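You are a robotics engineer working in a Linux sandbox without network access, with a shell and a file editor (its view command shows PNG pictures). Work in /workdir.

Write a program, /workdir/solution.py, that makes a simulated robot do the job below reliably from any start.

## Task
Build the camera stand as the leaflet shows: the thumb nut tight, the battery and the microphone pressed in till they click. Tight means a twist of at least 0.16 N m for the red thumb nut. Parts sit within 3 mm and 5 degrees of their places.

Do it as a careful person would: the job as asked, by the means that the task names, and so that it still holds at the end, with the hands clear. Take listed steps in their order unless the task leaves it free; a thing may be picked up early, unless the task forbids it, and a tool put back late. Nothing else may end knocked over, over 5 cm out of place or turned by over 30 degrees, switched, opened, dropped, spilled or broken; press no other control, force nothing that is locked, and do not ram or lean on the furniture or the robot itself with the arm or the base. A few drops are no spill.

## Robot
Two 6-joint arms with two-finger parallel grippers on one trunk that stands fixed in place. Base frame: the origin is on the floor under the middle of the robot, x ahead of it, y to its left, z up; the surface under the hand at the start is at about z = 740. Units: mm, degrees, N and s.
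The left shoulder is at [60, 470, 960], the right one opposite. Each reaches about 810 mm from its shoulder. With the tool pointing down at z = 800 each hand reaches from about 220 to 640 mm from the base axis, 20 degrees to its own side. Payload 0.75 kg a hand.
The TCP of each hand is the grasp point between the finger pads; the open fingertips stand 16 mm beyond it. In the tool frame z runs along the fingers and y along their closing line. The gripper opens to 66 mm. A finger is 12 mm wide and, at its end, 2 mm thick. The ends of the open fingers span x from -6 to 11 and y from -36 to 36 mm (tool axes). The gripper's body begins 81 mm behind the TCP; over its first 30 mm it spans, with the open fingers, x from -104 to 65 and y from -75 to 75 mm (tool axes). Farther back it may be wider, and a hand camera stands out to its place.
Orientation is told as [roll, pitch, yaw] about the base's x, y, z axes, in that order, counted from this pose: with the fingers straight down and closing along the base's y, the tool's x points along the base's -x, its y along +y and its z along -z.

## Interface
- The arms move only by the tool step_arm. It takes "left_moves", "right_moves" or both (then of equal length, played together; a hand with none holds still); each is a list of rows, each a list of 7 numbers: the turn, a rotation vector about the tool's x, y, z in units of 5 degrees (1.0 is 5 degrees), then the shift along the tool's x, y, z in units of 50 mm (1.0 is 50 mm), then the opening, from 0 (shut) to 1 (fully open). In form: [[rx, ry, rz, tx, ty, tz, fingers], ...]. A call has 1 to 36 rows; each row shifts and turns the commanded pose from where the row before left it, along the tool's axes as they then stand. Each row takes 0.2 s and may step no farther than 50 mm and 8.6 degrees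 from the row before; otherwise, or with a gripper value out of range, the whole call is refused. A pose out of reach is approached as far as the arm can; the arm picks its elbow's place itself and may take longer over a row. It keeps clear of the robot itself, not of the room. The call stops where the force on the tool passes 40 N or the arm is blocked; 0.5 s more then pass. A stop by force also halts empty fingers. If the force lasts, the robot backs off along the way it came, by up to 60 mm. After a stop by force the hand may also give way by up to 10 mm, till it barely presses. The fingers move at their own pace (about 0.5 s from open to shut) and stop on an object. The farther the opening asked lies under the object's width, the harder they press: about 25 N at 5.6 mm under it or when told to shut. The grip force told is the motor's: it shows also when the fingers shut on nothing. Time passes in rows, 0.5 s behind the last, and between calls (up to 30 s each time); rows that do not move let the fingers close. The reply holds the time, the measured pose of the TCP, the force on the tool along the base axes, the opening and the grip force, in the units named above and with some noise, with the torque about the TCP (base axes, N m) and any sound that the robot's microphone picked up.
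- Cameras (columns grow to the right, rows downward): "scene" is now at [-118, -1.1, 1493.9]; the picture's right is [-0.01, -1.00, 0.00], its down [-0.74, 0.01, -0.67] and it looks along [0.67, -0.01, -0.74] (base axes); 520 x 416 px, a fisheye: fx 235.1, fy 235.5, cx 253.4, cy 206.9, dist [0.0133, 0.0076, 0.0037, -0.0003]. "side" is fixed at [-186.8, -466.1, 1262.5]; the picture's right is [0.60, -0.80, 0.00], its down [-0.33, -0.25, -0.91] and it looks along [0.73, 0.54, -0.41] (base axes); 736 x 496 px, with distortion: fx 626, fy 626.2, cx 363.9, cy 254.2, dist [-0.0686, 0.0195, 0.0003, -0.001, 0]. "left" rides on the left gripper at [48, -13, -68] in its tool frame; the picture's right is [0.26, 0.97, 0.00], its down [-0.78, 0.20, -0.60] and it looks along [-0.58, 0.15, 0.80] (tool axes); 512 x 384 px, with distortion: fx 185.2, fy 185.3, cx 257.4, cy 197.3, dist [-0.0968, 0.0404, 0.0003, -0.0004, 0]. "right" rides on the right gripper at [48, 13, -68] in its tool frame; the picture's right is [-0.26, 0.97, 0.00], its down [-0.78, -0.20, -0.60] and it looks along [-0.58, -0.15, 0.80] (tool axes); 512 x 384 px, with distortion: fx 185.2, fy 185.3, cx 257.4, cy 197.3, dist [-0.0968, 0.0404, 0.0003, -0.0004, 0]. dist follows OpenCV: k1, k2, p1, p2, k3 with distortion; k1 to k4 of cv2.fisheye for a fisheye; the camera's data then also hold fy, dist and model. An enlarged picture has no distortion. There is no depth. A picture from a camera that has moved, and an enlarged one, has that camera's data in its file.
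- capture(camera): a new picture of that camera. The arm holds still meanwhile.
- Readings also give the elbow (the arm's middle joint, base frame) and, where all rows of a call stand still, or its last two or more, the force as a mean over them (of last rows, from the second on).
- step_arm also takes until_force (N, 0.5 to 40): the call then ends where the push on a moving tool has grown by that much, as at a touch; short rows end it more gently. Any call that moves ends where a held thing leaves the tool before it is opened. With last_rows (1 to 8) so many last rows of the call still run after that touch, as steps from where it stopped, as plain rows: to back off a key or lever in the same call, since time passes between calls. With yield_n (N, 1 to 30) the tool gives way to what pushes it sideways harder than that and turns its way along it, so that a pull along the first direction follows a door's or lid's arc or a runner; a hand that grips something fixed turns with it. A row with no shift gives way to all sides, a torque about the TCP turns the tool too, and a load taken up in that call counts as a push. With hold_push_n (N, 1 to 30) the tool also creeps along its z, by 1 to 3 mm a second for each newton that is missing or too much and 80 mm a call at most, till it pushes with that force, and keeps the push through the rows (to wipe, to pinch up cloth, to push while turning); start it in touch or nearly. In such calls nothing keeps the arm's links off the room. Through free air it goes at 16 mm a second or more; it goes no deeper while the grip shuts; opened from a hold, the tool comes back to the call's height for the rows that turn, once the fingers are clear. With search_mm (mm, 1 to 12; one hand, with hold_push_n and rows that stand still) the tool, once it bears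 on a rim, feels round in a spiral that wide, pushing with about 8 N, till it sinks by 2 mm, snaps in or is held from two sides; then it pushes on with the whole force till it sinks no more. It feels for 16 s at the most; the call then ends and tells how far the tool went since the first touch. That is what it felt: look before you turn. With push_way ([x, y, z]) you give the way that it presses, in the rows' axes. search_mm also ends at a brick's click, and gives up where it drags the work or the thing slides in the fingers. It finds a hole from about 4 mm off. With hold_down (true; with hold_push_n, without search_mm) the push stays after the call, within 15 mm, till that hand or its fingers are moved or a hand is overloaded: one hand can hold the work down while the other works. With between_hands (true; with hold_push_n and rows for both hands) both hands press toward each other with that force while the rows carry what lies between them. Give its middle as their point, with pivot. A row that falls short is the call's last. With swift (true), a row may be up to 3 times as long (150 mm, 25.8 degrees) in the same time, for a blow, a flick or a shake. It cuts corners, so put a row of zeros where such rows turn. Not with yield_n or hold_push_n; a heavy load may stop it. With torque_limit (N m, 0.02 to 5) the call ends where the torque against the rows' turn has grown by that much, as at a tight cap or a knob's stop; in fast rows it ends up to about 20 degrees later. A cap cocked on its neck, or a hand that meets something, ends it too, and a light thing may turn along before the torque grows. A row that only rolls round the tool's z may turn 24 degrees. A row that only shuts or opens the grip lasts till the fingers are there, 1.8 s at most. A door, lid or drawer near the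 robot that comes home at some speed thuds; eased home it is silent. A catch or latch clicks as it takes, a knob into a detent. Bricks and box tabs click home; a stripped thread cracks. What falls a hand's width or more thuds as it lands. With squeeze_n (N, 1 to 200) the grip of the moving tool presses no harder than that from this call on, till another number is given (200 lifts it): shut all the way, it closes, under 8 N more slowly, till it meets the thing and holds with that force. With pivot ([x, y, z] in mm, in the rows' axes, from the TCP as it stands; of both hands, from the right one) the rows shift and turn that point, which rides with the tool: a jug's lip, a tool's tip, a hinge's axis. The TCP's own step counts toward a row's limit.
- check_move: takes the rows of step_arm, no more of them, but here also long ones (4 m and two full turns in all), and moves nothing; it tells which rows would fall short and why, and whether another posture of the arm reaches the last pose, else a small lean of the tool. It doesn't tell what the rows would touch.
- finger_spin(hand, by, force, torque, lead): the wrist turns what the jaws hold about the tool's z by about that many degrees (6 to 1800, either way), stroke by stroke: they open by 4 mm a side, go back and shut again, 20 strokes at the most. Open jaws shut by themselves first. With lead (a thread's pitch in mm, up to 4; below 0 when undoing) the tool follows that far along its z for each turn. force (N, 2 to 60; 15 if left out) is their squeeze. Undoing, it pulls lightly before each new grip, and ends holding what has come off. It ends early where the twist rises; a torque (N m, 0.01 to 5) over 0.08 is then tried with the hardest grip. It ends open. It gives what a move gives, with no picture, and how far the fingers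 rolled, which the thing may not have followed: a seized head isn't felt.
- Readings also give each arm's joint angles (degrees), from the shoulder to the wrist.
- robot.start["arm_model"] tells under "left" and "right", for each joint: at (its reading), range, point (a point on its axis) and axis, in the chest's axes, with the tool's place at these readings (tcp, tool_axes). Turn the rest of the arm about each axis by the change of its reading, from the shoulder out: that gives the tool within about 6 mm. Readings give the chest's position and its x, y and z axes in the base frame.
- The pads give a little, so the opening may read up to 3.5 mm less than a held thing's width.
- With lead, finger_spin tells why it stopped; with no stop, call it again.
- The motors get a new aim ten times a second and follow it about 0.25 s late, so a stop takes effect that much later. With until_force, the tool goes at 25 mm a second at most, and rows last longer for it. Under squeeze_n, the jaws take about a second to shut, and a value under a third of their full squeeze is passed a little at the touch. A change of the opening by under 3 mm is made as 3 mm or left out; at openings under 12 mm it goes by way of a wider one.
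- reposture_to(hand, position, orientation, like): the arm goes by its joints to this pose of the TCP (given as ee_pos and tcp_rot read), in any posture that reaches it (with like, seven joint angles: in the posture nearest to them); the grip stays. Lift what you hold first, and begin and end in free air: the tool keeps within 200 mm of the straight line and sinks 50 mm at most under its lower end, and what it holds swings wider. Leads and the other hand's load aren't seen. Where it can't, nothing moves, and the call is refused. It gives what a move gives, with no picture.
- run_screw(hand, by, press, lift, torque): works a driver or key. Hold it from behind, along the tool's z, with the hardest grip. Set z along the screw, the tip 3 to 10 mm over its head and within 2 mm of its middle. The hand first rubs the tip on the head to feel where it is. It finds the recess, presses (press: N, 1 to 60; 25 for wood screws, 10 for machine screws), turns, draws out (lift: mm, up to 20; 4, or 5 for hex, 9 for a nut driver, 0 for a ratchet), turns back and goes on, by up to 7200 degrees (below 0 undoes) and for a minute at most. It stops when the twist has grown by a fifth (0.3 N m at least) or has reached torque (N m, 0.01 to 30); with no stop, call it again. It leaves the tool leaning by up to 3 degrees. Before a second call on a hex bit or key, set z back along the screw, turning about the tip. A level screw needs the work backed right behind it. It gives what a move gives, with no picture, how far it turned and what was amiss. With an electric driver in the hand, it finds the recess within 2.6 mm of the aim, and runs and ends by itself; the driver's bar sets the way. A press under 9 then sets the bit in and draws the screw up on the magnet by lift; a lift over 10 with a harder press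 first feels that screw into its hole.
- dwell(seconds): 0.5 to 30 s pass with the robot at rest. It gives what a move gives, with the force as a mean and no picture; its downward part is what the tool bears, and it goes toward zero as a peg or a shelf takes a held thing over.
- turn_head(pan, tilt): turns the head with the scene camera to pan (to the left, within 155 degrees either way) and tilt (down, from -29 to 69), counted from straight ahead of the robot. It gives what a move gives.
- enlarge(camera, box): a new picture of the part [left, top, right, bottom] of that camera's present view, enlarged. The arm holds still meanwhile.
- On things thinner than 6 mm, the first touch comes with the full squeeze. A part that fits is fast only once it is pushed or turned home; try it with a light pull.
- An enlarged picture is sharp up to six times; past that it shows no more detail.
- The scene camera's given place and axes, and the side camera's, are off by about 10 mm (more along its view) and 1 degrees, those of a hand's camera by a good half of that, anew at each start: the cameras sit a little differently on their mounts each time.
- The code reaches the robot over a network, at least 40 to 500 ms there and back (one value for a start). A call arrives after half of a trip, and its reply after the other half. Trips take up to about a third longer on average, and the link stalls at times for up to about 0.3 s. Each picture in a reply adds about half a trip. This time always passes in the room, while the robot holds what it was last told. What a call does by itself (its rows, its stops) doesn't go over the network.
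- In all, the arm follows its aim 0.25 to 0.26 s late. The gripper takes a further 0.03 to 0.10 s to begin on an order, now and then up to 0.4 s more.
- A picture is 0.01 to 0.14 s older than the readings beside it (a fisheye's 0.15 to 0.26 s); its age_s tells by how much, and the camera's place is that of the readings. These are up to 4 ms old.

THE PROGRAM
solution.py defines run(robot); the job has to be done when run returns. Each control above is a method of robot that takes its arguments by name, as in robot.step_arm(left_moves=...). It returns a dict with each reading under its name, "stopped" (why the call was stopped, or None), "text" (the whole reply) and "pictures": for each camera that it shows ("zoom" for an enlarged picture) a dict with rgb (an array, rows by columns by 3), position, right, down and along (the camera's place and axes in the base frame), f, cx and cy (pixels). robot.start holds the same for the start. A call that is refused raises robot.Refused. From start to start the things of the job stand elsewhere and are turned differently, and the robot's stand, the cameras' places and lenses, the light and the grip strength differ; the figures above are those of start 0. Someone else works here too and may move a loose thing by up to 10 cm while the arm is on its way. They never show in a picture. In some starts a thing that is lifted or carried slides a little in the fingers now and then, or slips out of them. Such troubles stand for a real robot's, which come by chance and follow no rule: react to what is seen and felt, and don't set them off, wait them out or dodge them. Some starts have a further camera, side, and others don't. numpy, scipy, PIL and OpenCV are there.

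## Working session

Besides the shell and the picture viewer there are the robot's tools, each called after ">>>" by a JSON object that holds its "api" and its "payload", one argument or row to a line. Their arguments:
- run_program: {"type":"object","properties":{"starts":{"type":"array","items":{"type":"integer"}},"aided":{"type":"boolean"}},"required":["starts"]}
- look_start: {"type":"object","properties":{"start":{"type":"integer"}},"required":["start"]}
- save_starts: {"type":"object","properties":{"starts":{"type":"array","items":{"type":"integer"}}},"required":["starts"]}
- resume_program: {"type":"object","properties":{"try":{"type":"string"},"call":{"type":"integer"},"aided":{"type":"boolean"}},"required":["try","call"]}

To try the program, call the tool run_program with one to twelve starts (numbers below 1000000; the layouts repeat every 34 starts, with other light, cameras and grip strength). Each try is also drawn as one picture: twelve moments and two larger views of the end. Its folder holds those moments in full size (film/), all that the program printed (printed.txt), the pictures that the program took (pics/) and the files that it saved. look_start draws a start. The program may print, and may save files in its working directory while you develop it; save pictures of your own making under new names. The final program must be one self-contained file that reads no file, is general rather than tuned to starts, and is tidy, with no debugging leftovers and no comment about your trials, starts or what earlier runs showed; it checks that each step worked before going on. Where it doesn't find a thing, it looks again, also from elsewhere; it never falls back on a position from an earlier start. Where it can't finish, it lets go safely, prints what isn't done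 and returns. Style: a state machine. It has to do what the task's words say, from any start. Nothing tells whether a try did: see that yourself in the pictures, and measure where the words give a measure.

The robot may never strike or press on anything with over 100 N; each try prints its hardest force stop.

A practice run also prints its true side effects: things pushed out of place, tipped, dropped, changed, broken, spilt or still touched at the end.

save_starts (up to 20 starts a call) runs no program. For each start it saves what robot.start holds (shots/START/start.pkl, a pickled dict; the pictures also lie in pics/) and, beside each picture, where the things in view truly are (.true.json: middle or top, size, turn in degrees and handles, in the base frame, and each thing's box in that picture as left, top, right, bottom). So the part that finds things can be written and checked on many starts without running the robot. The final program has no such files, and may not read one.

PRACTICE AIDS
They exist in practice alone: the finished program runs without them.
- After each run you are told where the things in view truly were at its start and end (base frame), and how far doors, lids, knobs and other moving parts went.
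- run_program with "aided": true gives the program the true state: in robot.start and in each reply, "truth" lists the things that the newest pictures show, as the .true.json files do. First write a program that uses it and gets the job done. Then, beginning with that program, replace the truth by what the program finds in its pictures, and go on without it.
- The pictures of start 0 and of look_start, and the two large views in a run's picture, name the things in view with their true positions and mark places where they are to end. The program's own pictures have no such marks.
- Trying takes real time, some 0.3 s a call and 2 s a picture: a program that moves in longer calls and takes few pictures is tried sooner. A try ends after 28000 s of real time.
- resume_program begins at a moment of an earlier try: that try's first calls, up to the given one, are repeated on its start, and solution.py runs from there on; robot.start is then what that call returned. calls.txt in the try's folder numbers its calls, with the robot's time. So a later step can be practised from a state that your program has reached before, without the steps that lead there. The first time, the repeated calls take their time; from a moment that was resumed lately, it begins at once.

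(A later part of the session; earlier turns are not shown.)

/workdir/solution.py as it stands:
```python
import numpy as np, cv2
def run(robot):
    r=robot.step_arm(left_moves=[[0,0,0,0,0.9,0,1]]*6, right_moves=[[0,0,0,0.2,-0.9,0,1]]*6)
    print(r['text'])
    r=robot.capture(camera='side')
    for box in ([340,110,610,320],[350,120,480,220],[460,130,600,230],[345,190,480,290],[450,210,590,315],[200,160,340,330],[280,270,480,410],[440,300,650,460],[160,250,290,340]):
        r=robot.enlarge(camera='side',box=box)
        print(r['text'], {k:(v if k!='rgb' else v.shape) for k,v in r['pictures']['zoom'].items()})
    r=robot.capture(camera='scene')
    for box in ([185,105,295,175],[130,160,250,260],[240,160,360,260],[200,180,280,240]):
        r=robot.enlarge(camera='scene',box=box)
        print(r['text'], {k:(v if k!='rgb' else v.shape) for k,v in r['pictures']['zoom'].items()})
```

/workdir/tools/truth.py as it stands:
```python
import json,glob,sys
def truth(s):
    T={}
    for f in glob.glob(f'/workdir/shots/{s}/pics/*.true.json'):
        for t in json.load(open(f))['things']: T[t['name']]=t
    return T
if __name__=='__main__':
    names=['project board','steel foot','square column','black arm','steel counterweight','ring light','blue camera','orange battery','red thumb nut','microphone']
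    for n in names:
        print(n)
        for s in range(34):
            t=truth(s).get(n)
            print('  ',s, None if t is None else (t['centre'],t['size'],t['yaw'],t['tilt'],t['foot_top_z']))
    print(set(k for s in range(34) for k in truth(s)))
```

View /workdir/runs/003_start0/film.png

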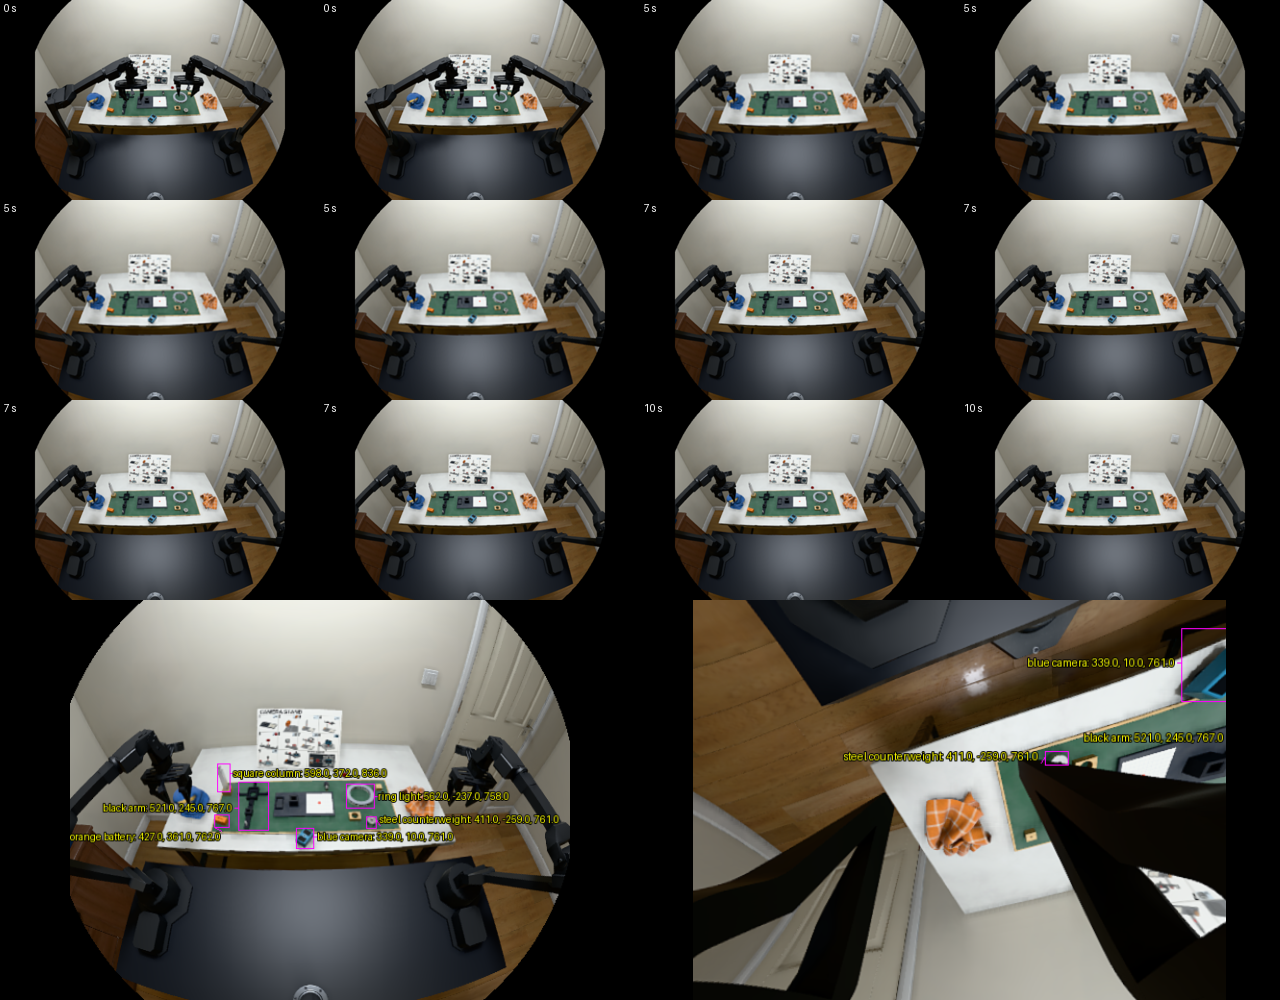

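View /workdir/runs/003_start0/pics/003_zoom.png

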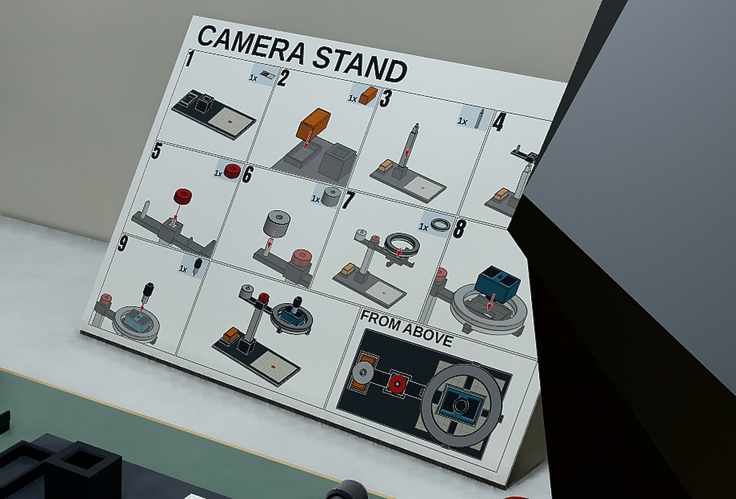

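View /workdir/runs/003_start0/pics/004_zoom.png

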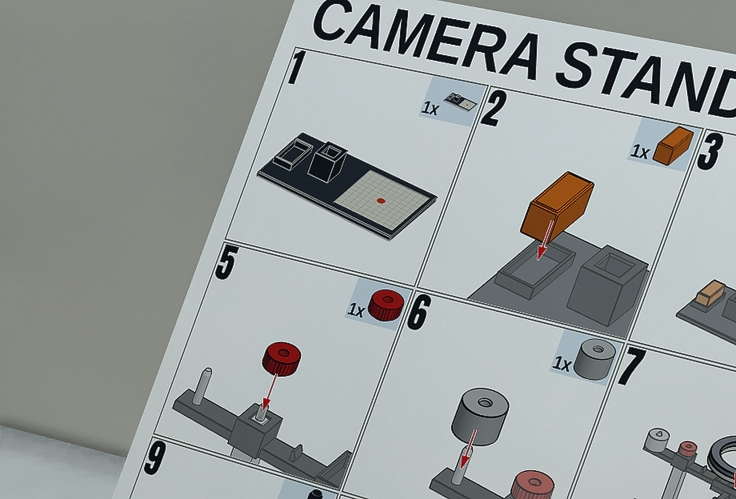

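View /workdir/runs/003_start0/pics/005_zoom.png

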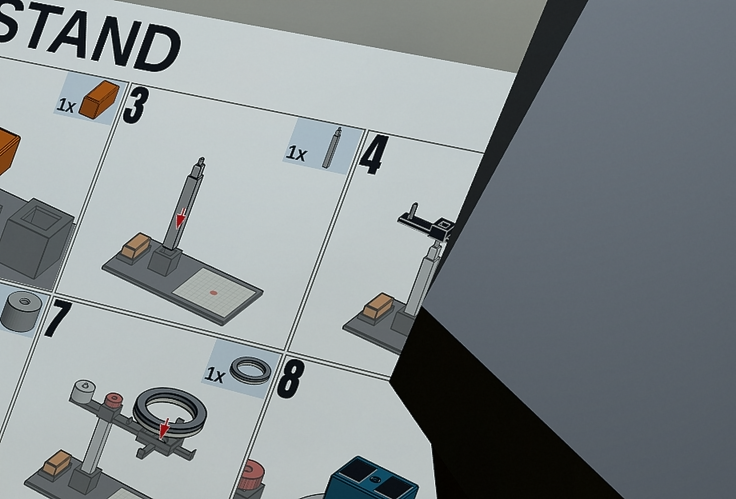

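View /workdir/runs/003_start0/pics/006_zoom.png

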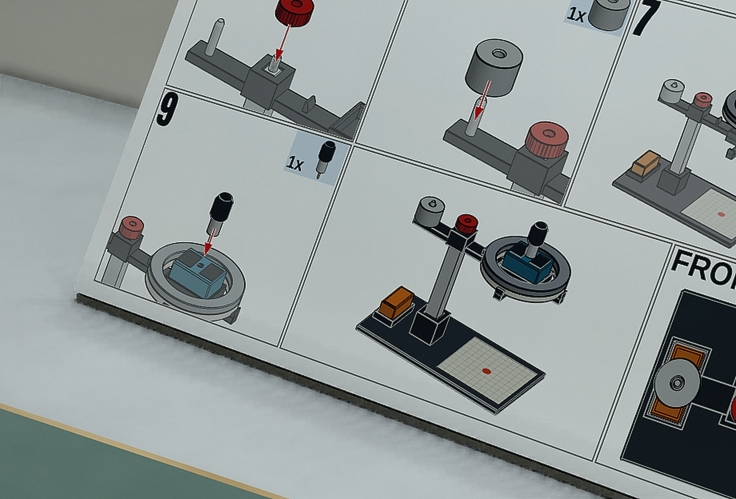

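View /workdir/runs/003_start0/pics/007_zoom.png

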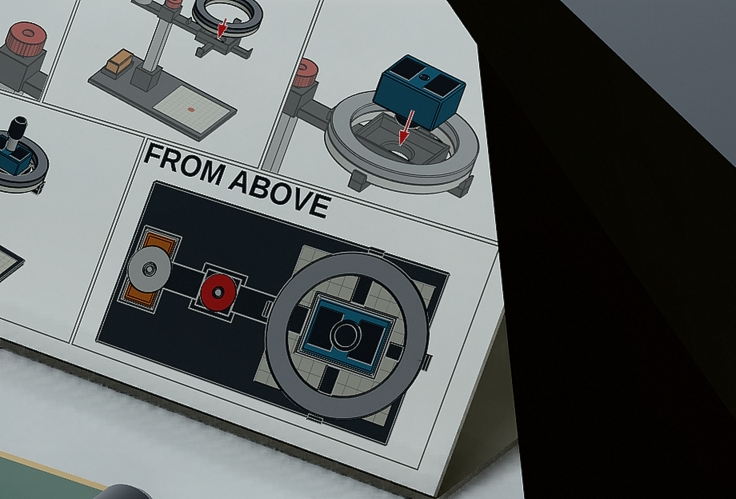

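View /workdir/runs/003_start0/pics/008_zoom.png

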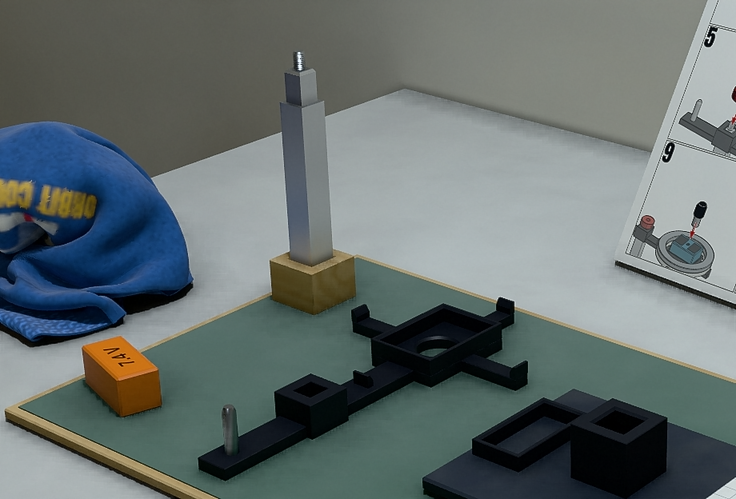

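View /workdir/runs/003_start0/pics/010_zoom.png

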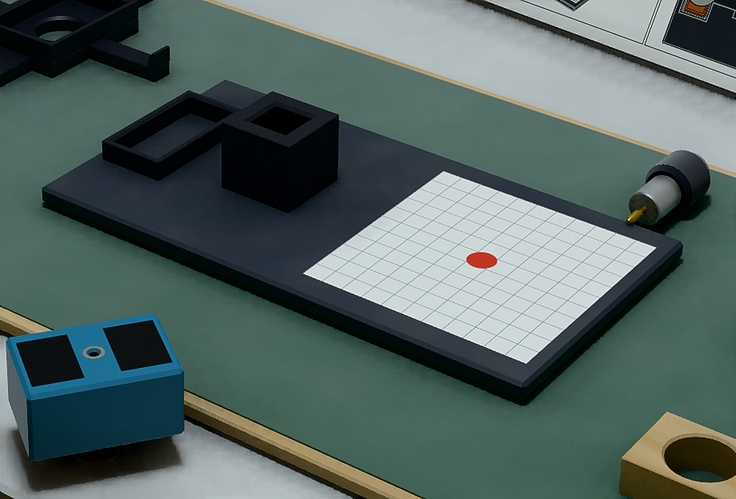

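View /workdir/runs/003_start0/pics/011_zoom.png

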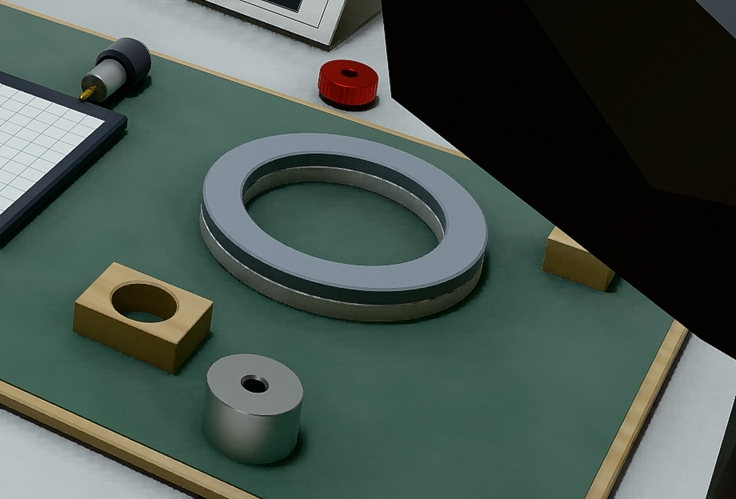

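```bash
cd /workdir
python3 - <<'E'
import cv2,numpy as np,os
ims=[]
for s in range(1,13):
    im=cv2.imread(f'shots/{s}/pics/000_scene.png')[90:290,70:420]
    im=cv2.resize(im,None,fx=1.4,fy=1.4,interpolation=cv2.INTER_CUBIC)
    cv2.putText(im,str(s)+(' side' if os.path.exists(f'shots/{s}/pics/000_side.png') else ''),(5,20),0,0.7,(0,0,255),2)
    ims.append(im)
cv2.imwrite('/tmp/a.png',np.vstack([np.hstack(ims[i:i+3]) for i in range(0,12,3)]))
print([s for s in range(34) if os.path.exists(f'shots/{s}/pics/000_side.png')])
import pickle
for s in range(0,34,3):
    d=pickle.load(open(f'shots/{s}/start.pkl','rb'))
    p=d['pictures']
    print(s,d['chest position'],d['head pan, tilt'],p['scene']['position'],p['scene']['f'],p['scene']['rgb'].shape,p['left']['f'],p['left']['cx'],p['left']['rgb'].shape,d['left_ee_pos'],d['right_ee_pos'], d['arm_model']['left']['point'][1])
E
```

```text
[0, 1, 2, 3, 4, 5, 6, 7, 8, 9, 10, 11, 12, 13, 14, 15, 16, 17, 18, 19, 20, 21, 22, 23, 24, 25, 26, 27, 28, 29, 30, 31, 32, 33]
0 [0.1, -0.0, 960.0] [-0.7, 47.8] [-1.1800e+02 -1.1000e+00  1.4939e+03] 235.1 (416, 520, 3) 185.2 257.4 (384, 512, 3) [272.8, 94.9, 1063.1] [307.1, -175.0, 1059.5] [60.0, 470.0, 0.0]
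3 [0.0, -0.1, 960.1] [26.4, 65.5] [-147.6   29.5 1469.8] 235.1 (416, 520, 3) 185.2 257.4 (384, 512, 3) [323.3, 141.6, 1003.6] [371.2, -190.6, 1028.2] [60.0, 470.0, 0.0]
6 [-0.0, 0.2, 960.0] [-25.6, 40.8] [-120.4  -41.5 1505.3] 235.1 (416, 520, 3) 185.2 257.4 (384, 512, 3) [341.7, 87.2, 990.9] [344.2, -237.0, 1085.6] [60.0, 470.0, 0.0]
9 [-0.0, -0.0, 960.2] [-10.2, 40.7] [-112.6  -17.  1505.4] 235.1 (416, 520, 3) 185.2 257.4 (384, 512, 3) [267.9, 108.7, 1071.0] [333.4, -709.3, 1065.6] [60.0, 470.0, 0.0]
12 [0.1, 0.1, 960.2] [2.4, 68.8] [-145.7    2.5 1466.1] 235.1 (416, 520, 3) 185.2 257.4 (384, 512, 3) [336.1, 106.5, 1005.5] [367.8, -196.2, 1018.6] [60.0, 470.0, 0.0]
15 [0.0, 0.2, 960.1] [1.9, 60.6] [-133.7    2.4 1475.7] 235.1 (416, 520, 3) 185.2 257.4 (384, 512, 3) [266.7, 112.5, 1065.2] [355.0, -219.7, 1054.0] [60.0, 470.0, 0.0]
18 [-0.1, -0.0, 960.1] [-18.4, 31.8] [-109.8  -32.3 1520.8] 235.1 (416, 520, 3) 185.2 257.4 (384, 512, 3) [340.8, 89.6, 1007.0] [365.2, -202.0, 1021.7] [60.0, 470.0, 0.0]
21 [0.1, -0.0, 959.9] [-0.4, 68.3] [-1.4490e+02 -5.0000e-01  1.4666e+03] 235.1 (416, 520, 3) 185.2 257.4 (384, 512, 3) [344.8, 69.8, 961.0] [386.4, -218.9, 1010.1] [60.0, 470.0, 0.0]
24 [-0.1, -0.0, 960.0] [11.3, 51.1] [-123.3   16.8 1488.9] 235.1 (416, 520, 3) 185.2 257.4 (384, 512, 3) [344.8, 69.8, 961.0] [355.6, -218.5, 1047.9] [60.0, 470.0, 0.0]
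27 [0.0, 0.1, 960.1] [12.4, 54.5] [-127.5   17.5 1484. ] 235.1 (416, 520, 3) 185.2 257.4 (384, 512, 3) [343.0, 237.8, 1051.8] [274.6, -86.7, 1069.3] [60.0, 470.0, 0.0]
30 [-0.1, -0.1, 959.8] [28.3, 57.8] [-139.    36.5 1479.5] 235.1 (416, 520, 3) 185.2 257.4 (384, 512, 3) [359.6, 212.5, 1026.2] [316.1, -157.7, 1074.0] [60.0, 470.0, 0.0]
33 [-0.2, 0.3, 960.0] [17.1, 49.0] [-123.1   25.8 1492.1] 235.1 (416, 520, 3) 185.2 257.4 (384, 512, 3) [312.7, 164.8, 1056.7] [330.0, -123.6, 1025.3] [60.0, 470.0, 0.0]
```

View /tmp/a.png

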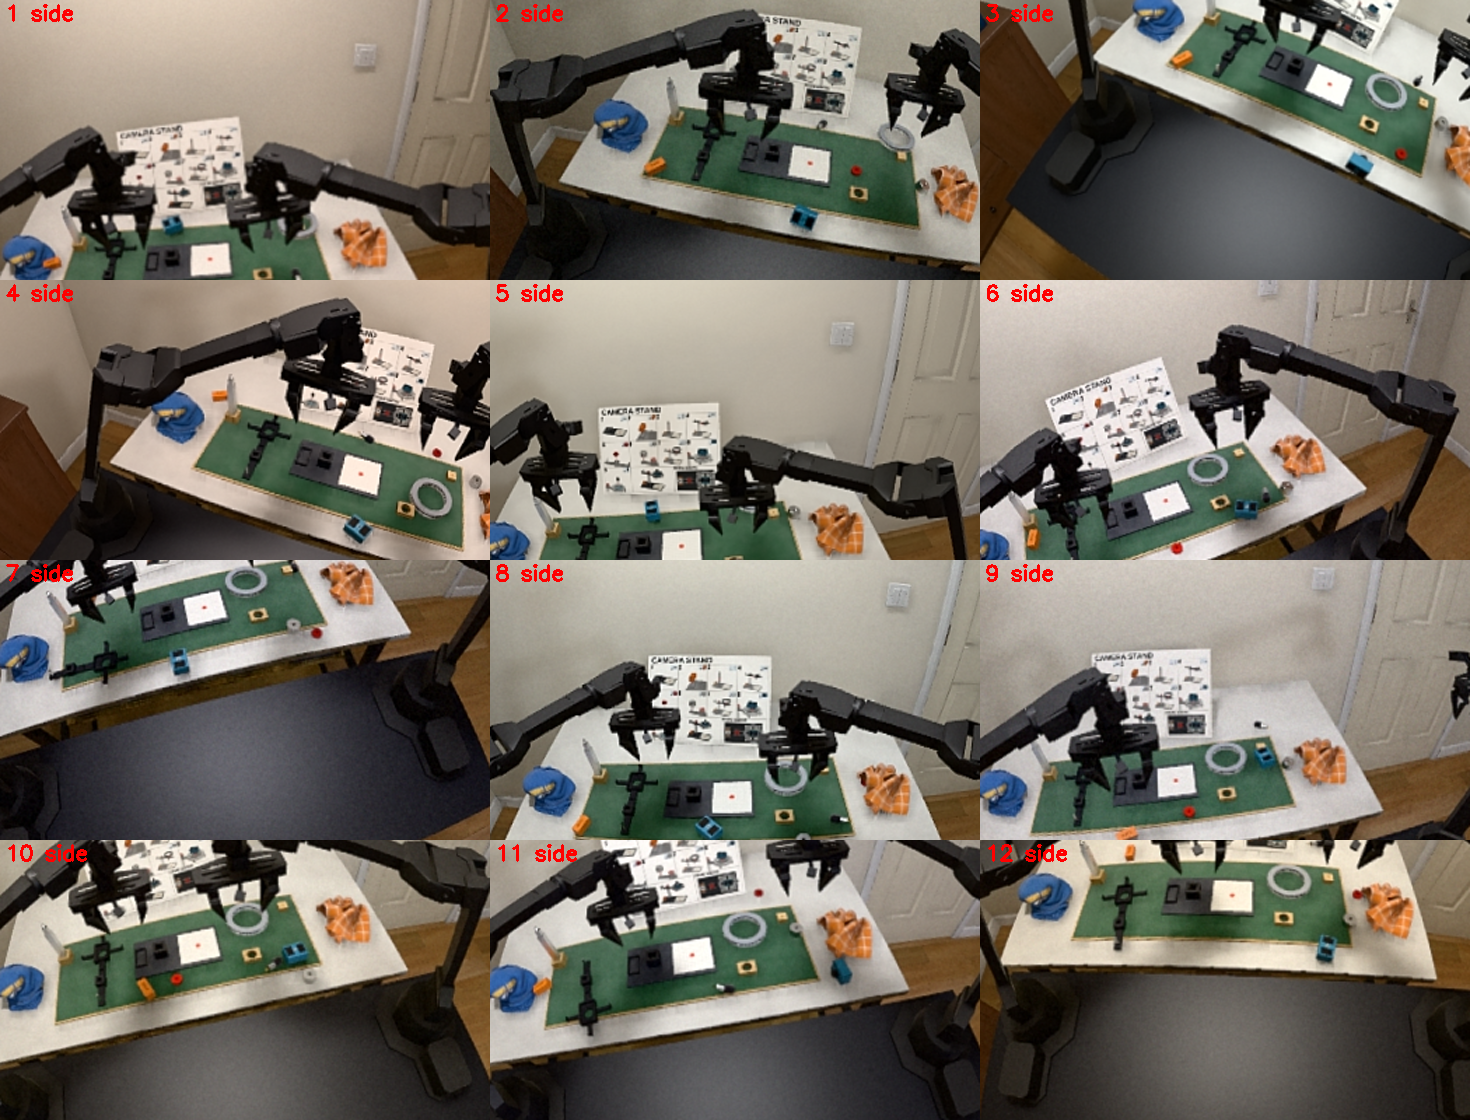

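```bash
mkdir -p /workdir/exp; cd /workdir; cat > exp/base.py <<'E'
import numpy as np, cv2, pickle, time
from scipy.spatial.transform import Rotation as Rot
R0=np.diag([-1.,1,-1])
def T_(R=np.eye(3),p=(0,0,0)):
    T=np.eye(4);T[:3,:3]=R;T[:3,3]=p;return T
def rv(v): return Rot.from_rotvec(v).as_matrix()
def lg(R): return Rot.from_matrix(R).as_rotvec()
def Rx(a): return rv([np.radians(a),0,0])
def Ry(a): return rv([0,np.radians(a),0])
def Rz(a): return rv([0,0,np.radians(a)])
def read(r,h): return T_(Rot.from_euler('xyz',r[h+'_tcp_rot'],degrees=True).as_matrix()@R0,r[h+'_ee_pos'])
def pose(p,az=0,tilt=0,roll=0): return T_(Rz(az)@Ry(-tilt)@R0@Rz(roll),p)
def rows(A,B,g,step=40,ang=7):
    w=lg(A[:3,:3].T@B[:3,:3]); d=B[:3,3]-A[:3,3]
    n=int(max(1,np.ceil(np.linalg.norm(d)/step),np.ceil(np.degrees(np.linalg.norm(w))/ang)))
    out=[]
    for i in range(n):
        R=A[:3,:3]@rv(w*i/n)
        out.append([*map(float,np.degrees(w/n)/5),*map(float,R.T@d/n/50),g])
    return out
def err(A,B): return np.round(B[:3,3]-A[:3,3],1), np.round(np.degrees(lg(B[:3,:3]@A[:3,:3].T)),1)
class Bot:
    def __init__(s,robot):
        s.robot=robot; s.r=robot.start; s.cmd={h:read(s.r,h) for h in('left','right')}; s.g={'left':1.,'right':1.}; s.log=[]
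    def go(s,h,T,g=None,step=40,ang=7,**k):
        if g is not None: s.g[h]=g
        rr=rows(s.cmd[h],T,s.g[h],step,ang)
        for i in range(0,len(rr),36):
            s.r=s.robot.step_arm(**{h+'_moves':rr[i:i+36]},**k)
        s.cmd[h]=T
        print(h,'t',s.r['time_s'],'cmd',np.round(T[:3,3],1),'err',*err(T,read(s.r,h)),'F',s.r[h+'_force'],s.r[h+'_torque'],'w',s.r[h+'_width'],'q',s.r[h+'_joint angles'],s.r['stopped'],list(s.r['pictures']) if 'pictures' in s.r else None)
        return s.r
    def shot(s,cam,box=None,tag=''):
        r=s.robot.capture(camera=cam) if box is None else s.robot.enlarge(camera=cam,box=list(box))
        p=r['pictures'][cam if box is None else 'zoom']
        s.log.append(dict(cam=cam,box=box,tag=tag,pic=p,r={k:v for k,v in s.r.items() if k not in('pictures','arm_model')},rr={k:v for k,v in r.items() if k!='pictures'}))
        return p
    def save(s): pickle.dump(s.log,open('log.pkl','wb'))
E
cat > exp/e1.py <<'E'
def run(robot):
    b=Bot(robot)
    b.go('right',pose([300,-450,1000]))
    h='left'
    T=pose([430,200,900],-30,20); b.go(h,T)
    for i in range(3): b.go(h,T)
    print('small x')
    for i in range(10):
        T=T.copy();T[0,3]+=1; b.go(h,T)
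    print('back')
    for i in range(10):
        T=T.copy();T[0,3]-=1; b.go(h,T)
    print('y')
    for i in range(6):
        T=T.copy();T[1,3]-=1.5; b.go(h,T)
    for i in range(6):
        T=T.copy();T[1,3]+=1.5; b.go(h,T)
    print('z')
    for i in range(8):
        T=T.copy();T[2,3]-=1.5; b.go(h,T)
    for i in range(8):
        T=T.copy();T[2,3]+=1.5; b.go(h,T)
    r=robot.dwell(seconds=2); print(r['text'])
    r=robot.check_move(left_moves=[[0,0,0,-8,0,0,1]]); print(r)
    r=robot.capture(camera='left'); print({k:v for k,v in r.items() if k!='pictures'})
    r=robot.enlarge(camera='left',box=[128,96,384,288]); print({k:v for k,v in r.items() if k!='pictures'},{k:(v if k!='rgb' else v.shape) for k,v in r['pictures']['zoom'].items()})
    r=robot.enlarge(camera='left',box=[0,0,512,384]); print(r['text'],{k:(v if k!='rgb' else v.shape) for k,v in r['pictures']['zoom'].items()})
    r=robot.enlarge(camera='left',box=[100,0,400,100]); print(r['text'],{k:(v if k!='rgb' else v.shape) for k,v in r['pictures']['zoom'].items()})
    r=robot.turn_head(pan=0,tilt=48); print(r['text'],list(r.get('pictures',{})))
E
cat exp/base.py exp/e1.py > solution.py
```

```text
(no output)
```

>>> {"api": "run_program", "payload": {
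  "starts": [0]
}}

```text
start 0: the program ran to its end; ended at 66 s after 60 calls; force stops 0; side effects: none; picture: runs/004_start0/film.png
truly, at the start (base frame, mm): square column middle [598.0, 372.0, 836.0], turned -90.0 degrees; black arm middle [521.0, 245.0, 767.0], turned 0.0 degrees; steel counterweight middle [411.0, -259.0, 761.0], turned -30.0 degrees; ring light middle [562.0, -237.0, 758.0], turned -85.0 degrees; blue camera middle [339.0, 10.0, 761.0], turned 144.0 degrees; orange battery middle [427.0, 361.0, 762.0], turned -17.0 degrees; red thumb nut middle [703.0, -186.0, 747.0], turned 23.0 degrees; microphone middle [612.0, -89.0, 761.0], turned 179.0 degrees; steel foot middle [518.0, 13.0, 771.0], turned -90.0 degrees; project board middle [523.0, 10.0, 759.0], turned -90.0 degrees
truly, at the end (base frame, mm): square column middle [598.0, 372.0, 836.0], turned -90.0 degrees; black arm middle [521.0, 245.0, 767.0], turned 0.0 degrees; steel counterweight middle [411.0, -259.0, 761.0], turned -30.0 degrees; ring light middle [562.0, -237.0, 758.0], turned -85.0 degrees; blue camera middle [339.0, 10.0, 761.0], turned 144.0 degrees; orange battery middle [427.0, 361.0, 762.0], turned -17.0 degrees; red thumb nut middle [703.0, -186.0, 747.0], turned 23.0 degrees; microphone middle [612.0, -89.0, 761.0], turned 179.0 degrees; steel foot middle [518.0, 13.0, 771.0], turned -90.0 degrees; project board middle [523.0, 10.0, 759.0], turned -90.0 degrees
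34.8]
right_ee_pos: [299.1, -449.6, 998.1]
right_tcp_rot: [0.5, 0.3, 0.1]
right_force: [0.3, 0.0, 0.0]
right_mean force: [0.43, 0.18, -0.08]
right_torque: [-0.05, -0.01, -0.04]
right_width: 66.0
right_finger_force: 0.0
right_joint angles: [4.5, -21.1, 0.0, 123.3, 0.5, 78.1, 4.2]
right_elbow: [7.8, -474.0, 1261.1]
chest position: [0.1, -0.0, 960.0]
chest axes: [[1.0, 0.0, 0.0], [0.0, 1.0, 0.0], [0.0, 0.0, 1.0]]
head pan, tilt: [-0.7, 47.8]
{'stopped': None, 'text': 'left hand would fall short: row 1 (row 1: the arm is stretched; short by 205.0 mm and 0.0 degrees; no clear posture reaches the last pose from here)', 'left hand would fall short': 'row 1 (row 1: the arm is stretched; short by 205.0 mm and 0.0 degrees; no clear posture reaches the last pose from here)', 'pictures': {}}
{'stopped': None, 'text': 'taken', 'taken': ''}
{'stopped': None, 'text': '1.89 times; it has an f, cx and cy of its own', '1.89 times; it has an f, cx and cy of its own': ''} {'position': array([362.9, 223.1, 941.8]), 'right': array([ 0.2713,  0.9584, -0.0888]), 'down': array([ 0.5703, -0.0857,  0.8169]), 'along': array([ 0.7753, -0.2723, -0.5699]), 'f': 350.4, 'cx': 258.5, 'cy': 202.9, 'age_s': 0.034, 'rgb': (384, 512, 3)}
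0.94 times; it has an f, cx and cy of its own {'position': array([363., 223., 942.]), 'right': array([ 0.2713,  0.9583, -0.0889]), 'down': array([ 0.5701, -0.0856,  0.8171]), 'along': array([ 0.7754, -0.2724, -0.5696]), 'f': 174.6, 'cx': 256.6, 'cy': 197.4, 'age_s': 0.035, 'rgb': (384, 512, 3)}
1.61 times; it has an f, cx and cy of its own {'position': array([363. , 223. , 942.1]), 'right': array([ 0.2713,  0.9583, -0.089 ]), 'down': array([ 0.5699, -0.0854,  0.8172]), 'along': array([ 0.7756, -0.2725, -0.5694]), 'f': 297.8, 'cx': 268.3, 'cy': 404.5, 'age_s': 0.045, 'rgb': (384, 512, 3)}
time_s: 65.6
left_ee_pos: [427.2, 200.4, 893.5]
left_tcp_rot: [-0.4, -19.1, -29.8]
left_force: [1.3, -0.2, -2.6]
left_torque: [-0.07, -0.11, -0.02]
left_width: 66.0
left_finger_force: 0.1
left_joint angles: [37.2, 14.5, 0.0, 106.2, -3.2, 40.4, 9.4]
left_elbow: [166.1, 390.1, 1236.0]
right_ee_pos: [299.1, -449.6, 998.1]
right_tcp_rot: [0.5, 0.3, 0.1]
right_force: [-0.1, 0.0, 0.0]
right_torque: [0.03, -0.03, 0.01]
right_width: 66.0
right_finger_force: 0.2
right_joint angles: [4.5, -21.1, 0.0, 123.3, 0.5, 78.1, 4.2]
right_elbow: [7.8, -474.0, 1261.1]
chest position: [0.1, -0.0, 960.0]
chest axes: [[1.0, 0.0, 0.0], [0.0, 1.0, 0.0], [0.0, 0.0, 1.0]]
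head pan, tilt: [-0.1, 48.0] []
```

```bash
cd /workdir; d=$(ls -d runs/* | tail -1); cat $d/printed.txt | cut -c1-900
```

```text
right t 2.4 cmd [ 300. -450. 1000.] err [ 0.4  0.6 -1.5] [0.2 0.5 0.2] F [5.5, 0.7, 1.9] [-0.06, 0.15, -0.03] w 66.0 q [4.7, -20.7, 0.0, 122.9, 0.3, 78.3, 4.4] None []
left t 4.7 cmd [430. 200. 900.] err [ 1.1 -1.8  4.7] [-0.6  0.1  0.1] F [1.4, -1.3, 3.4] [0.13, 0.17, 0.01] w 66.0 q [37.1, 13.7, 0.0, 105.2, -3.0, 41.1, 9.2] None []
left t 5.8 cmd [430. 200. 900.] err [ 0.8 -1.8  4.2] [-0.4  0.   0.3] F [0.1, 0.4, 2.3] [0.12, 0.17, 0.01] w 66.0 q [37.2, 13.7, 0.0, 105.3, -3.4, 41.0, 9.6] None []
left t 6.8 cmd [430. 200. 900.] err [ 0.7 -1.8  4.1] [-0.4  0.   0.3] F [0.9, 0.0, 2.5] [0.08, 0.18, 0.02] w 66.0 q [37.2, 13.7, 0.0, 105.3, -3.4, 41.0, 9.6] None []
left t 7.9 cmd [430. 200. 900.] err [ 0.6 -1.8  3.8] [-0.4  0.1  0.3] F [-0.1, 0.9, 2.4] [0.07, 0.17, 0.04] w 66.0 q [37.2, 13.7, 0.0, 105.4, -3.4, 41.0, 9.6] None []
small x
left t 9.1 cmd [431. 200. 900.] err [-0.4 -1.8  3.6] [-0.4  0.1  0.3] F [-0.2, 0.7, 2.5] [0.03, 0.13, 0.01] w 66.0 q [37.2, 13.8, 0.0, 105.4, -3.4, 41.0, 9.6] None []
left t 10.1 cmd [432. 200. 900.] err [-1.5 -1.6  2.6] [-0.3  0.2  0.3] F [-2.8, 1.8, 1.4] [0.03, 0.07, 0.01] w 66.0 q [37.2, 13.9, 0.0, 105.4, -3.4, 40.9, 9.6] None []
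left t 11.2 cmd [433. 200. 900.] err [-2.5 -1.4  1.7] [-0.2  0.2  0.2] F [-4.3, 2.3, 2.1] [0.04, -0.01, -0.03] w 66.0 q [37.2, 14.0, 0.0, 105.4, -3.4, 40.9, 9.6] None []
left t 12.2 cmd [434. 200. 900.] err [-3.2 -1.3  0.8] [-0.1  0.3  0.1] F [-4.9, 3.1, 1.1] [-0.01, -0.02, 0.02] w 66.0 q [37.2, 14.1, 0.0, 105.3, -3.4, 40.9, 9.4] None []
left t 13.3 cmd [435. 200. 900.] err [-2.8 -0.7  0.9] [-0.2  0.2  0.1] F [-5.6, 3.0, -0.5] [-0.02, -0.1, -0.03] w 66.0 q [37.0, 14.3, 0.0, 105.1, -3.3, 40.9, 9.2] None []
left t 14.4 cmd [436. 200. 900.] err [-3.3 -0.7  1.1] [-0.2  0.2  0.1] F [-5.7, 3.7, 0.0] [-0.06, -0.13, -0.01] w 66.0 q [36.9, 14.3, 0.0, 105.1, -3.3, 40.9, 9.1] None []
left t 15.4 cmd [437. 200. 900.] err [-2.6 -0.9  1.4] [-0.2  0.2  0.1] F [-5.8, 3.3, -0.3] [-0.11, -0.22, -0.03] w 66.0 q [36.8, 14.5, 0.0, 104.8, -3.2, 41.0, 8.9] None []
left t 16.5 cmd [438. 200. 900.] err [-3.1 -1.   1.6] [-0.2  0.1  0.1] F [-5.4, 4.0, -0.8] [-0.11, -0.19, -0.04] w 66.0 q [36.7, 14.5, 0.0, 104.7, -3.2, 41.0, 8.9] None []
left t 17.6 cmd [439. 200. 900.] err [-3.3 -0.9  1.5] [-0.2  0.1  0.1] F [-4.8, 3.6, 0.3] [-0.1, -0.18, 0.01] w 66.0 q [36.7, 14.6, 0.0, 104.5, -3.1, 41.1, 8.8] None []
left t 18.6 cmd [440. 200. 900.] err [-2.7 -1.4  1.7] [-0.2  0.1  0.1] F [-4.6, 3.6, -1.2] [-0.09, -0.2, -0.05] w 66.0 q [36.6, 14.8, 0.0, 104.1, -3.1, 41.2, 8.6] None []
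back
left t 19.7 cmd [439. 200. 900.] err [-1.6 -1.4  1.6] [-0.2  0.1  0.1] F [-3.0, 1.6, 1.6] [0.03, 0.02, -0.01] w 66.0 q [36.6, 14.8, 0.0, 104.1, -3.1, 41.3, 8.6] None []
left t 20.7 cmd [438. 200. 900.] err [-0.6 -1.4  1.6] [-0.2  0.1  0.1] F [-0.2, 0.6, 0.9] [0.05, 0.02, 0.0] w 66.0 q [36.6, 14.9, 0.0, 104.1, -3.1, 41.3, 8.7] None []
left t 21.7 cmd [437. 200. 900.] err [ 0.4 -1.4  1.4] [-0.2  0.1  0.2] F [2.2, -1.6, 2.0] [0.07, 0.1, 0.03] w 66.0 q [36.6, 14.9, 0.0, 104.1, -3.1, 41.3, 8.8] None []
left t 22.8 cmd [436. 200. 900.] err [ 0.4 -0.9  0.3] [-0.1  0.3  0.3] F [2.5, -2.2, 0.9] [0.11, 0.2, 0.06] w 66.0 q [36.6, 14.9, 0.0, 104.3, -3.1, 41.2, 8.9] None []
left t 23.8 cmd [435. 200. 900.] err [ 1.3 -0.9  0.1] [-0.1  0.4  0.3] F [2.9, -1.3, 0.6] [0.11, 0.18, 0.04] w 66.0 q [36.6, 14.9, 0.0, 104.4, -3.1, 41.2, 8.9] None []
left t 24.9 cmd [434. 200. 900.] err [ 0.7 -1.6 -0.7] [-0.   0.5  0.3] F [3.2, -2.0, 0.8] [0.08, 0.13, 0.03] w 66.0 q [36.8, 14.9, 0.0, 104.5, -3.2, 41.2, 9.1] None []
left t 26.0 cmd [433. 200. 900.] err [ 0.  -0.5 -2.3] [0.1 0.7 0.3] F [4.6, -2.9, 0.4] [0.06, 0.21, -0.02] w 66.0 q [36.9, 14.9, 0.0, 104.8, -3.2, 41.2, 9.2] None []
left t 27.1 cmd [432. 200. 900.] err [ 0.5 -0.5 -3.2] [0.1 0.7 0.3] F [5.0, -4.1, 0.0] [0.11, 0.23, 0.05] w 66.0 q [37.0, 14.8, 0.0, 105.0, -3.3, 41.1, 9.3] None []
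left t 28.1 cmd [431. 200. 900.] err [ 0.7 -1.  -3.2] [0.1 0.7 0.3] F [5.3, -3.6, -1.2] [0.09, 0.16, -0.01] w 66.0 q [37.0, 14.8, 0.0, 105.1, -3.3, 41.1, 9.4] None []
left t 29.2 cmd [430. 200. 900.] err [ 0.1 -0.3 -4.9] [0.3 0.9 0.3] F [5.3, -4.8, -1.3] [0.05, 0.18, 0.01] w 66.0 q [37.1, 14.8, 0.0, 105.4, -3.3, 41.0, 9.5] None []
y
left t 30.2 cmd [430.  198.5 900. ] err [-0.6  0.3 -5.1] [0.3 0.9 0.2] F [2.9, -2.0, -2.5] [0.02, 0.09, 0.02] w 66.0 q [37.3, 14.8, 0.0, 105.4, -3.4, 41.0, 9.7] None []
left t 31.3 cmd [430. 197. 900.] err [-1.3  0.9 -4.8] [0.3 0.9 0.2] F [0.5, -0.3, -2.3] [-0.06, 0.0, 0.01] w 66.0 q [37.4, 14.8, 0.0, 105.4, -3.5, 41.0, 9.9] None []
left t 32.4 cmd [430.  195.5 900. ] err [-2.2  0.5 -4.5] [0.2 0.9 0.3] F [-1.4, 0.1, -2.5] [-0.02, 0.07, 0.04] w 66.0 q [37.7, 14.8, 0.0, 105.4, -3.6, 41.0, 10.3] None []
left t 33.4 cmd [430. 194. 900.] err [-2.6  1.4 -4.3] [0.2 0.8 0.3] F [-2.0, 1.5, -1.5] [-0.06, -0.03, 0.0] w 66.0 q [37.8, 14.8, 0.0, 105.3, -3.7, 41.0, 10.5] None []
left t 34.5 cmd [430.  192.5 900. ] err [-1.6  0.8 -2.5] [0.  0.6 0.3] F [-2.5, 2.6, -1.2] [-0.11, -0.07, 0.01] w 66.0 q [38.0, 14.8, 0.0, 105.0, -3.8, 41.0, 10.7] None []
left t 35.5 cmd [430. 191. 900.] err [-1.6  0.7 -1.1] [-0.1  0.4  0.2] F [-3.5, 2.5, -1.9] [-0.17, -0.14, -0.02] w 66.0 q [38.2, 14.8, 0.0, 104.8, -3.9, 41.0, 10.9] None []
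left t 36.6 cmd [430.  192.5 900. ] err [-1.5 -0.9 -0.9] [-0.1  0.4  0.2] F [-1.3, 1.4, -1.3] [-0.15, -0.09, -0.01] w 66.0 q [38.2, 14.8, 0.0, 104.7, -3.9, 41.0, 10.9] None []
left t 37.6 cmd [430. 194. 900.] err [-1.5 -2.4 -0.9] [-0.1  0.4  0.2] F [1.1, -1.0, -0.8] [-0.05, -0.05, 0.01] w 66.0 q [38.2, 14.8, 0.0, 104.7, -3.9, 41.0, 10.8] None []
left t 38.7 cmd [430.  195.5 900. ] err [-1.2 -3.3 -0.9] [-0.   0.4  0.1] F [2.9, -1.1, -0.3] [0.04, -0.06, -0.05] w 66.0 q [38.1, 14.8, 0.0, 104.8, -3.9, 41.0, 10.7] None []
left t 39.7 cmd [430. 197. 900.] err [-0.6 -2.6 -2.1] [ 0.   0.6 -0. ] F [3.8, -2.8, 0.1] [0.14, 0.14, 0.02] w 66.0 q [37.7, 14.8, 0.0, 105.0, -3.5, 41.0, 10.0] None []
left t 40.8 cmd [430.  198.5 900. ] err [-1.6 -2.8 -3.8] [ 0.   0.8 -0. ] F [5.0, -3.7, -0.4] [0.18, 0.09, 0.03] w 66.0 q [37.7, 14.7, 0.0, 105.3, -3.4, 40.8, 9.9] None []
left t 41.8 cmd [430. 200. 900.] err [-0.8 -2.  -4.2] [0.1 0.7 0.1] F [5.8, -3.7, -2.2] [0.14, 0.12, -0.03] w 66.0 q [37.3, 14.7, 0.0, 105.5, -3.2, 40.8, 9.4] None []
z
left t 42.9 cmd [430.  200.  898.5] err [-0.9 -1.9 -3.2] [-0.   0.7 -0. ] F [4.6, -3.7, -0.3] [0.16, 0.19, -0.01] w 66.0 q [37.3, 14.7, 0.0, 105.6, -3.2, 40.5, 9.4] None []
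left t 44.0 cmd [430. 200. 897.] err [-1.  -2.  -2.4] [-0.1  0.6 -0. ] F [4.4, -2.9, -0.7] [0.19, 0.15, 0.0] w 66.0 q [37.3, 14.7, 0.0, 105.8, -3.2, 40.2, 9.4] None []
left t 45.0 cmd [430.  200.  895.5] err [-0.8 -2.1 -1.1] [-0.2  0.4 -0. ] F [4.3, -4.2, 1.1] [0.16, 0.16, 0.01] w 66.0 q [37.3, 14.7, 0.0, 105.9, -3.2, 39.9, 9.4] None []
left t 46.1 cmd [430. 200. 894.] err [-0.5 -2.3  0.3] [-0.2  0.4 -0. ] F [3.3, -2.8, 1.2] [0.16, 0.17, 0.04] w 66.0 q [37.3, 14.7, 0.0, 106.0, -3.2, 39.7, 9.4] None []
left t 47.2 cmd [430.  200.  892.5] err [ 0.  -2.5  1.7] [-0.5  0.1  0. ] F [2.2, -2.1, 2.4] [0.19, 0.15, -0.01] w 66.0 q [37.3, 14.7, 0.0, 106.1, -3.2, 39.4, 9.4] None []
left t 48.3 cmd [430. 200. 891.] err [-0.6 -2.1  2. ] [-0.4  0.2  0. ] F [2.4, -1.7, 2.4] [0.13, 0.15, 0.0] w 66.0 q [37.3, 14.7, 0.0, 106.3, -3.2, 39.2, 9.4] None []
left t 49.3 cmd [430.  200.  889.5] err [-0.3 -2.3  3.5] [-0.5  0.1  0. ] F [0.5, -0.6, 2.0] [0.15, 0.16, 0.02] w 66.0 q [37.3, 14.7, 0.0, 106.3, -3.2, 39.0, 9.4] None []
left t 50.4 cmd [430. 200. 888.] err [-0.2 -2.3  4.3] [-0.6 -0.   0. ] F [0.4, -0.9, 2.9] [0.14, 0.18, 0.01] w 66.0 q [37.2, 14.7, 0.0, 106.5, -3.2, 38.7, 9.4] None []
left t 51.5 cmd [430.  200.  889.5] err [-0.5 -2.1  2.2] [-0.5  0.1  0. ] F [-1.1, 1.7, 1.0] [0.02, 0.02, -0.03] w 66.0 q [37.2, 14.7, 0.0, 106.6, -3.2, 38.7, 9.4] None []
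left t 52.6 cmd [430. 200. 891.] err [-0.7 -2.   0.6] [-0.5  0.1  0. ] F [-1.3, 1.5, -0.4] [-0.14, -0.18, 0.02] w 66.0 q [37.2, 14.7, 0.0, 106.6, -3.2, 38.7, 9.4] None []
left t 53.6 cmd [430.  200.  892.5] err [-1.2 -1.3 -1.3] [-0.4  0.3  0. ] F [0.8, -0.9, -0.4] [-0.14, -0.17, -0.01] w 66.0 q [37.2, 14.7, 0.0, 106.6, -3.2, 39.0, 9.4] None []
left t 54.8 cmd [430. 200. 894.] err [-1.6 -1.  -2.9] [-0.3  0.4  0. ] F [-0.3, -0.1, -1.3] [-0.12, -0.19, 0.03] w 66.0 q [37.2, 14.7, 0.0, 106.6, -3.2, 39.1, 9.4] None []
left t 55.9 cmd [430.  200.  895.5] err [-2.3 -0.6 -4.4] [-0.1  0.6  0.1] F [1.0, 0.2, -3.3] [-0.11, -0.16, -0.04] w 66.0 q [37.2, 14.7, 0.0, 106.6, -3.2, 39.4, 9.4] None []
left t 56.9 cmd [430. 200. 897.] err [-3.  0. -6.] [0.  0.8 0.1] F [0.5, -0.3, -2.6] [-0.15, -0.19, -0.03] w 66.0 q [37.2, 14.7, 0.0, 106.5, -3.2, 39.7, 9.4] None []
left t 57.9 cmd [430.  200.  898.5] err [-3.1  0.2 -7.2] [0.1 1.  0.1] F [0.3, 0.7, -3.0] [-0.09, -0.17, -0.02] w 66.0 q [37.2, 14.7, 0.0, 106.5, -3.2, 39.9, 9.4] None []
left t 59.0 cmd [430. 200. 900.] err [-3.4  0.6 -8.5] [0.3 1.1 0.1] F [1.1, -0.6, -3.6] [-0.13, -0.24, -0.07] w 66.0 q [37.2, 14.7, 0.0, 106.4, -3.2, 40.2, 9.4] None []
time_s: 61.9
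left_ee_pos: [426.8, 200.5, 892.3]
left_tcp_rot: [-0.3, -19.0, -29.8]
left_force: [1.6, -1.8, -4.6]
left_mean force: [0.74, -0.53, -3.95]
left_torque: [-0.08, -0.14, 0.0]
left_width: 66.0
left_finger_force: 0.1
left_joint angles: [37.2, 14.6, 0.0, 106.3, -3.2, 40.3, 9.4]
left_elbow: [165.9, 388.9, 1234.8]
right_ee_pos: [299.1, -449.6, 998.1]
right_tcp_rot: [0.5, 0.3, 0.1]
right_force: [0.3, 0.0, 0.0]
right_mean force: [0.43, 0.18, -0.08]
right_torque: [-0.05, -0.01, -0.04]
right_width: 66.0
right_finger_force: 0.0
right_joint angles: [4.5, -21.1, 0.0, 123.3, 0.5, 78.1, 4.2]
right_elbow: [7.8, -474.0, 1261.1]
chest position: [0.1, -0.0, 960.0]
chest axes: [[1.0, 0.0, 0.0], [0.0, 1.0, 0.0], [0.0, 0.0, 1.0]]
head pan, tilt: [-0.7, 47.8]
{'stopped': None, 'text': 'left hand would fall short: row 1 (row 1: the arm is stretched; short by 205.0 mm and 0.0 degrees; no clear posture reaches the last pose from here)', 'left hand would fall short': 'row 1 (row 1: the arm is stretched; short by 205.0 mm and 0.0 degrees; no clear posture reaches the last pose from here)', 'pictures': {}}
{'stopped': None, 'text': 'taken', 'taken': ''}
{'stopped': None, 'text': '1.89 times; it has an f, cx and cy of its own', '1.89 times; it has an f, cx and cy of its own': ''} {'position': array([362.9, 223.1, 941.8]), 'right': array([ 0.2713,  0.9584, -0.0888]), 'down': array([ 0.5703, -0.0857,  0.8169]), 'along': array([ 0.7753, -0.2723, -0.5699]), 'f': 350.4, 'cx': 258.5, 'cy': 202.9, 'age_s': 0.034, 'rgb': (384, 512, 3)}
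0.94 times; it has an f, cx and cy of its own {'position': array([363., 223., 942.]), 'right': array([ 0.2713,  0.9583, -0.0889]), 'down': array([ 0.5701, -0.0856,  0.8171]), 'along': array([ 0.7754, -0.2724, -0.5696]), 'f': 174.6, 'cx': 256.6, 'cy': 197.4, 'age_s': 0.035, 'rgb': (384, 512, 3)}
1.61 times; it has an f, cx and cy of its own {'position': array([363. , 223. , 942.1]), 'right': array([ 0.2713,  0.9583, -0.089 ]), 'down': array([ 0.5699, -0.0854,  0.8172]), 'along': array([ 0.7756, -0.2725, -0.5694]), 'f': 297.8, 'cx': 268.3, 'cy': 404.5, 'age_s': 0.045, 'rgb': (384, 512, 3)}
time_s: 65.6
left_ee_pos: [427.2, 200.4, 893.5]
left_tcp_rot: [-0.4, -19.1, -29.8]
left_force: [1.3, -0.2, -2.6]
left_torque: [-0.07, -0.11, -0.02]
left_width: 66.0
left_finger_force: 0.1
left_joint angles: [37.2, 14.5, 0.0, 106.2, -3.2, 40.4, 9.4]
left_elbow: [166.1, 390.1, 1236.0]
right_ee_pos: [299.1, -449.6, 998.1]
right_tcp_rot: [0.5, 0.3, 0.1]
right_force: [-0.1, 0.0, 0.0]
right_torque: [0.03, -0.03, 0.01]
right_width: 66.0
right_finger_force: 0.2
right_joint angles: [4.5, -21.1, 0.0, 123.3, 0.5, 78.1, 4.2]
right_elbow: [7.8, -474.0, 1261.1]
chest position: [0.1, -0.0, 960.0]
chest axes: [[1.0, 0.0, 0.0], [0.0, 1.0, 0.0], [0.0, 0.0, 1.0]]
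head pan, tilt: [-0.1, 48.0] []
```

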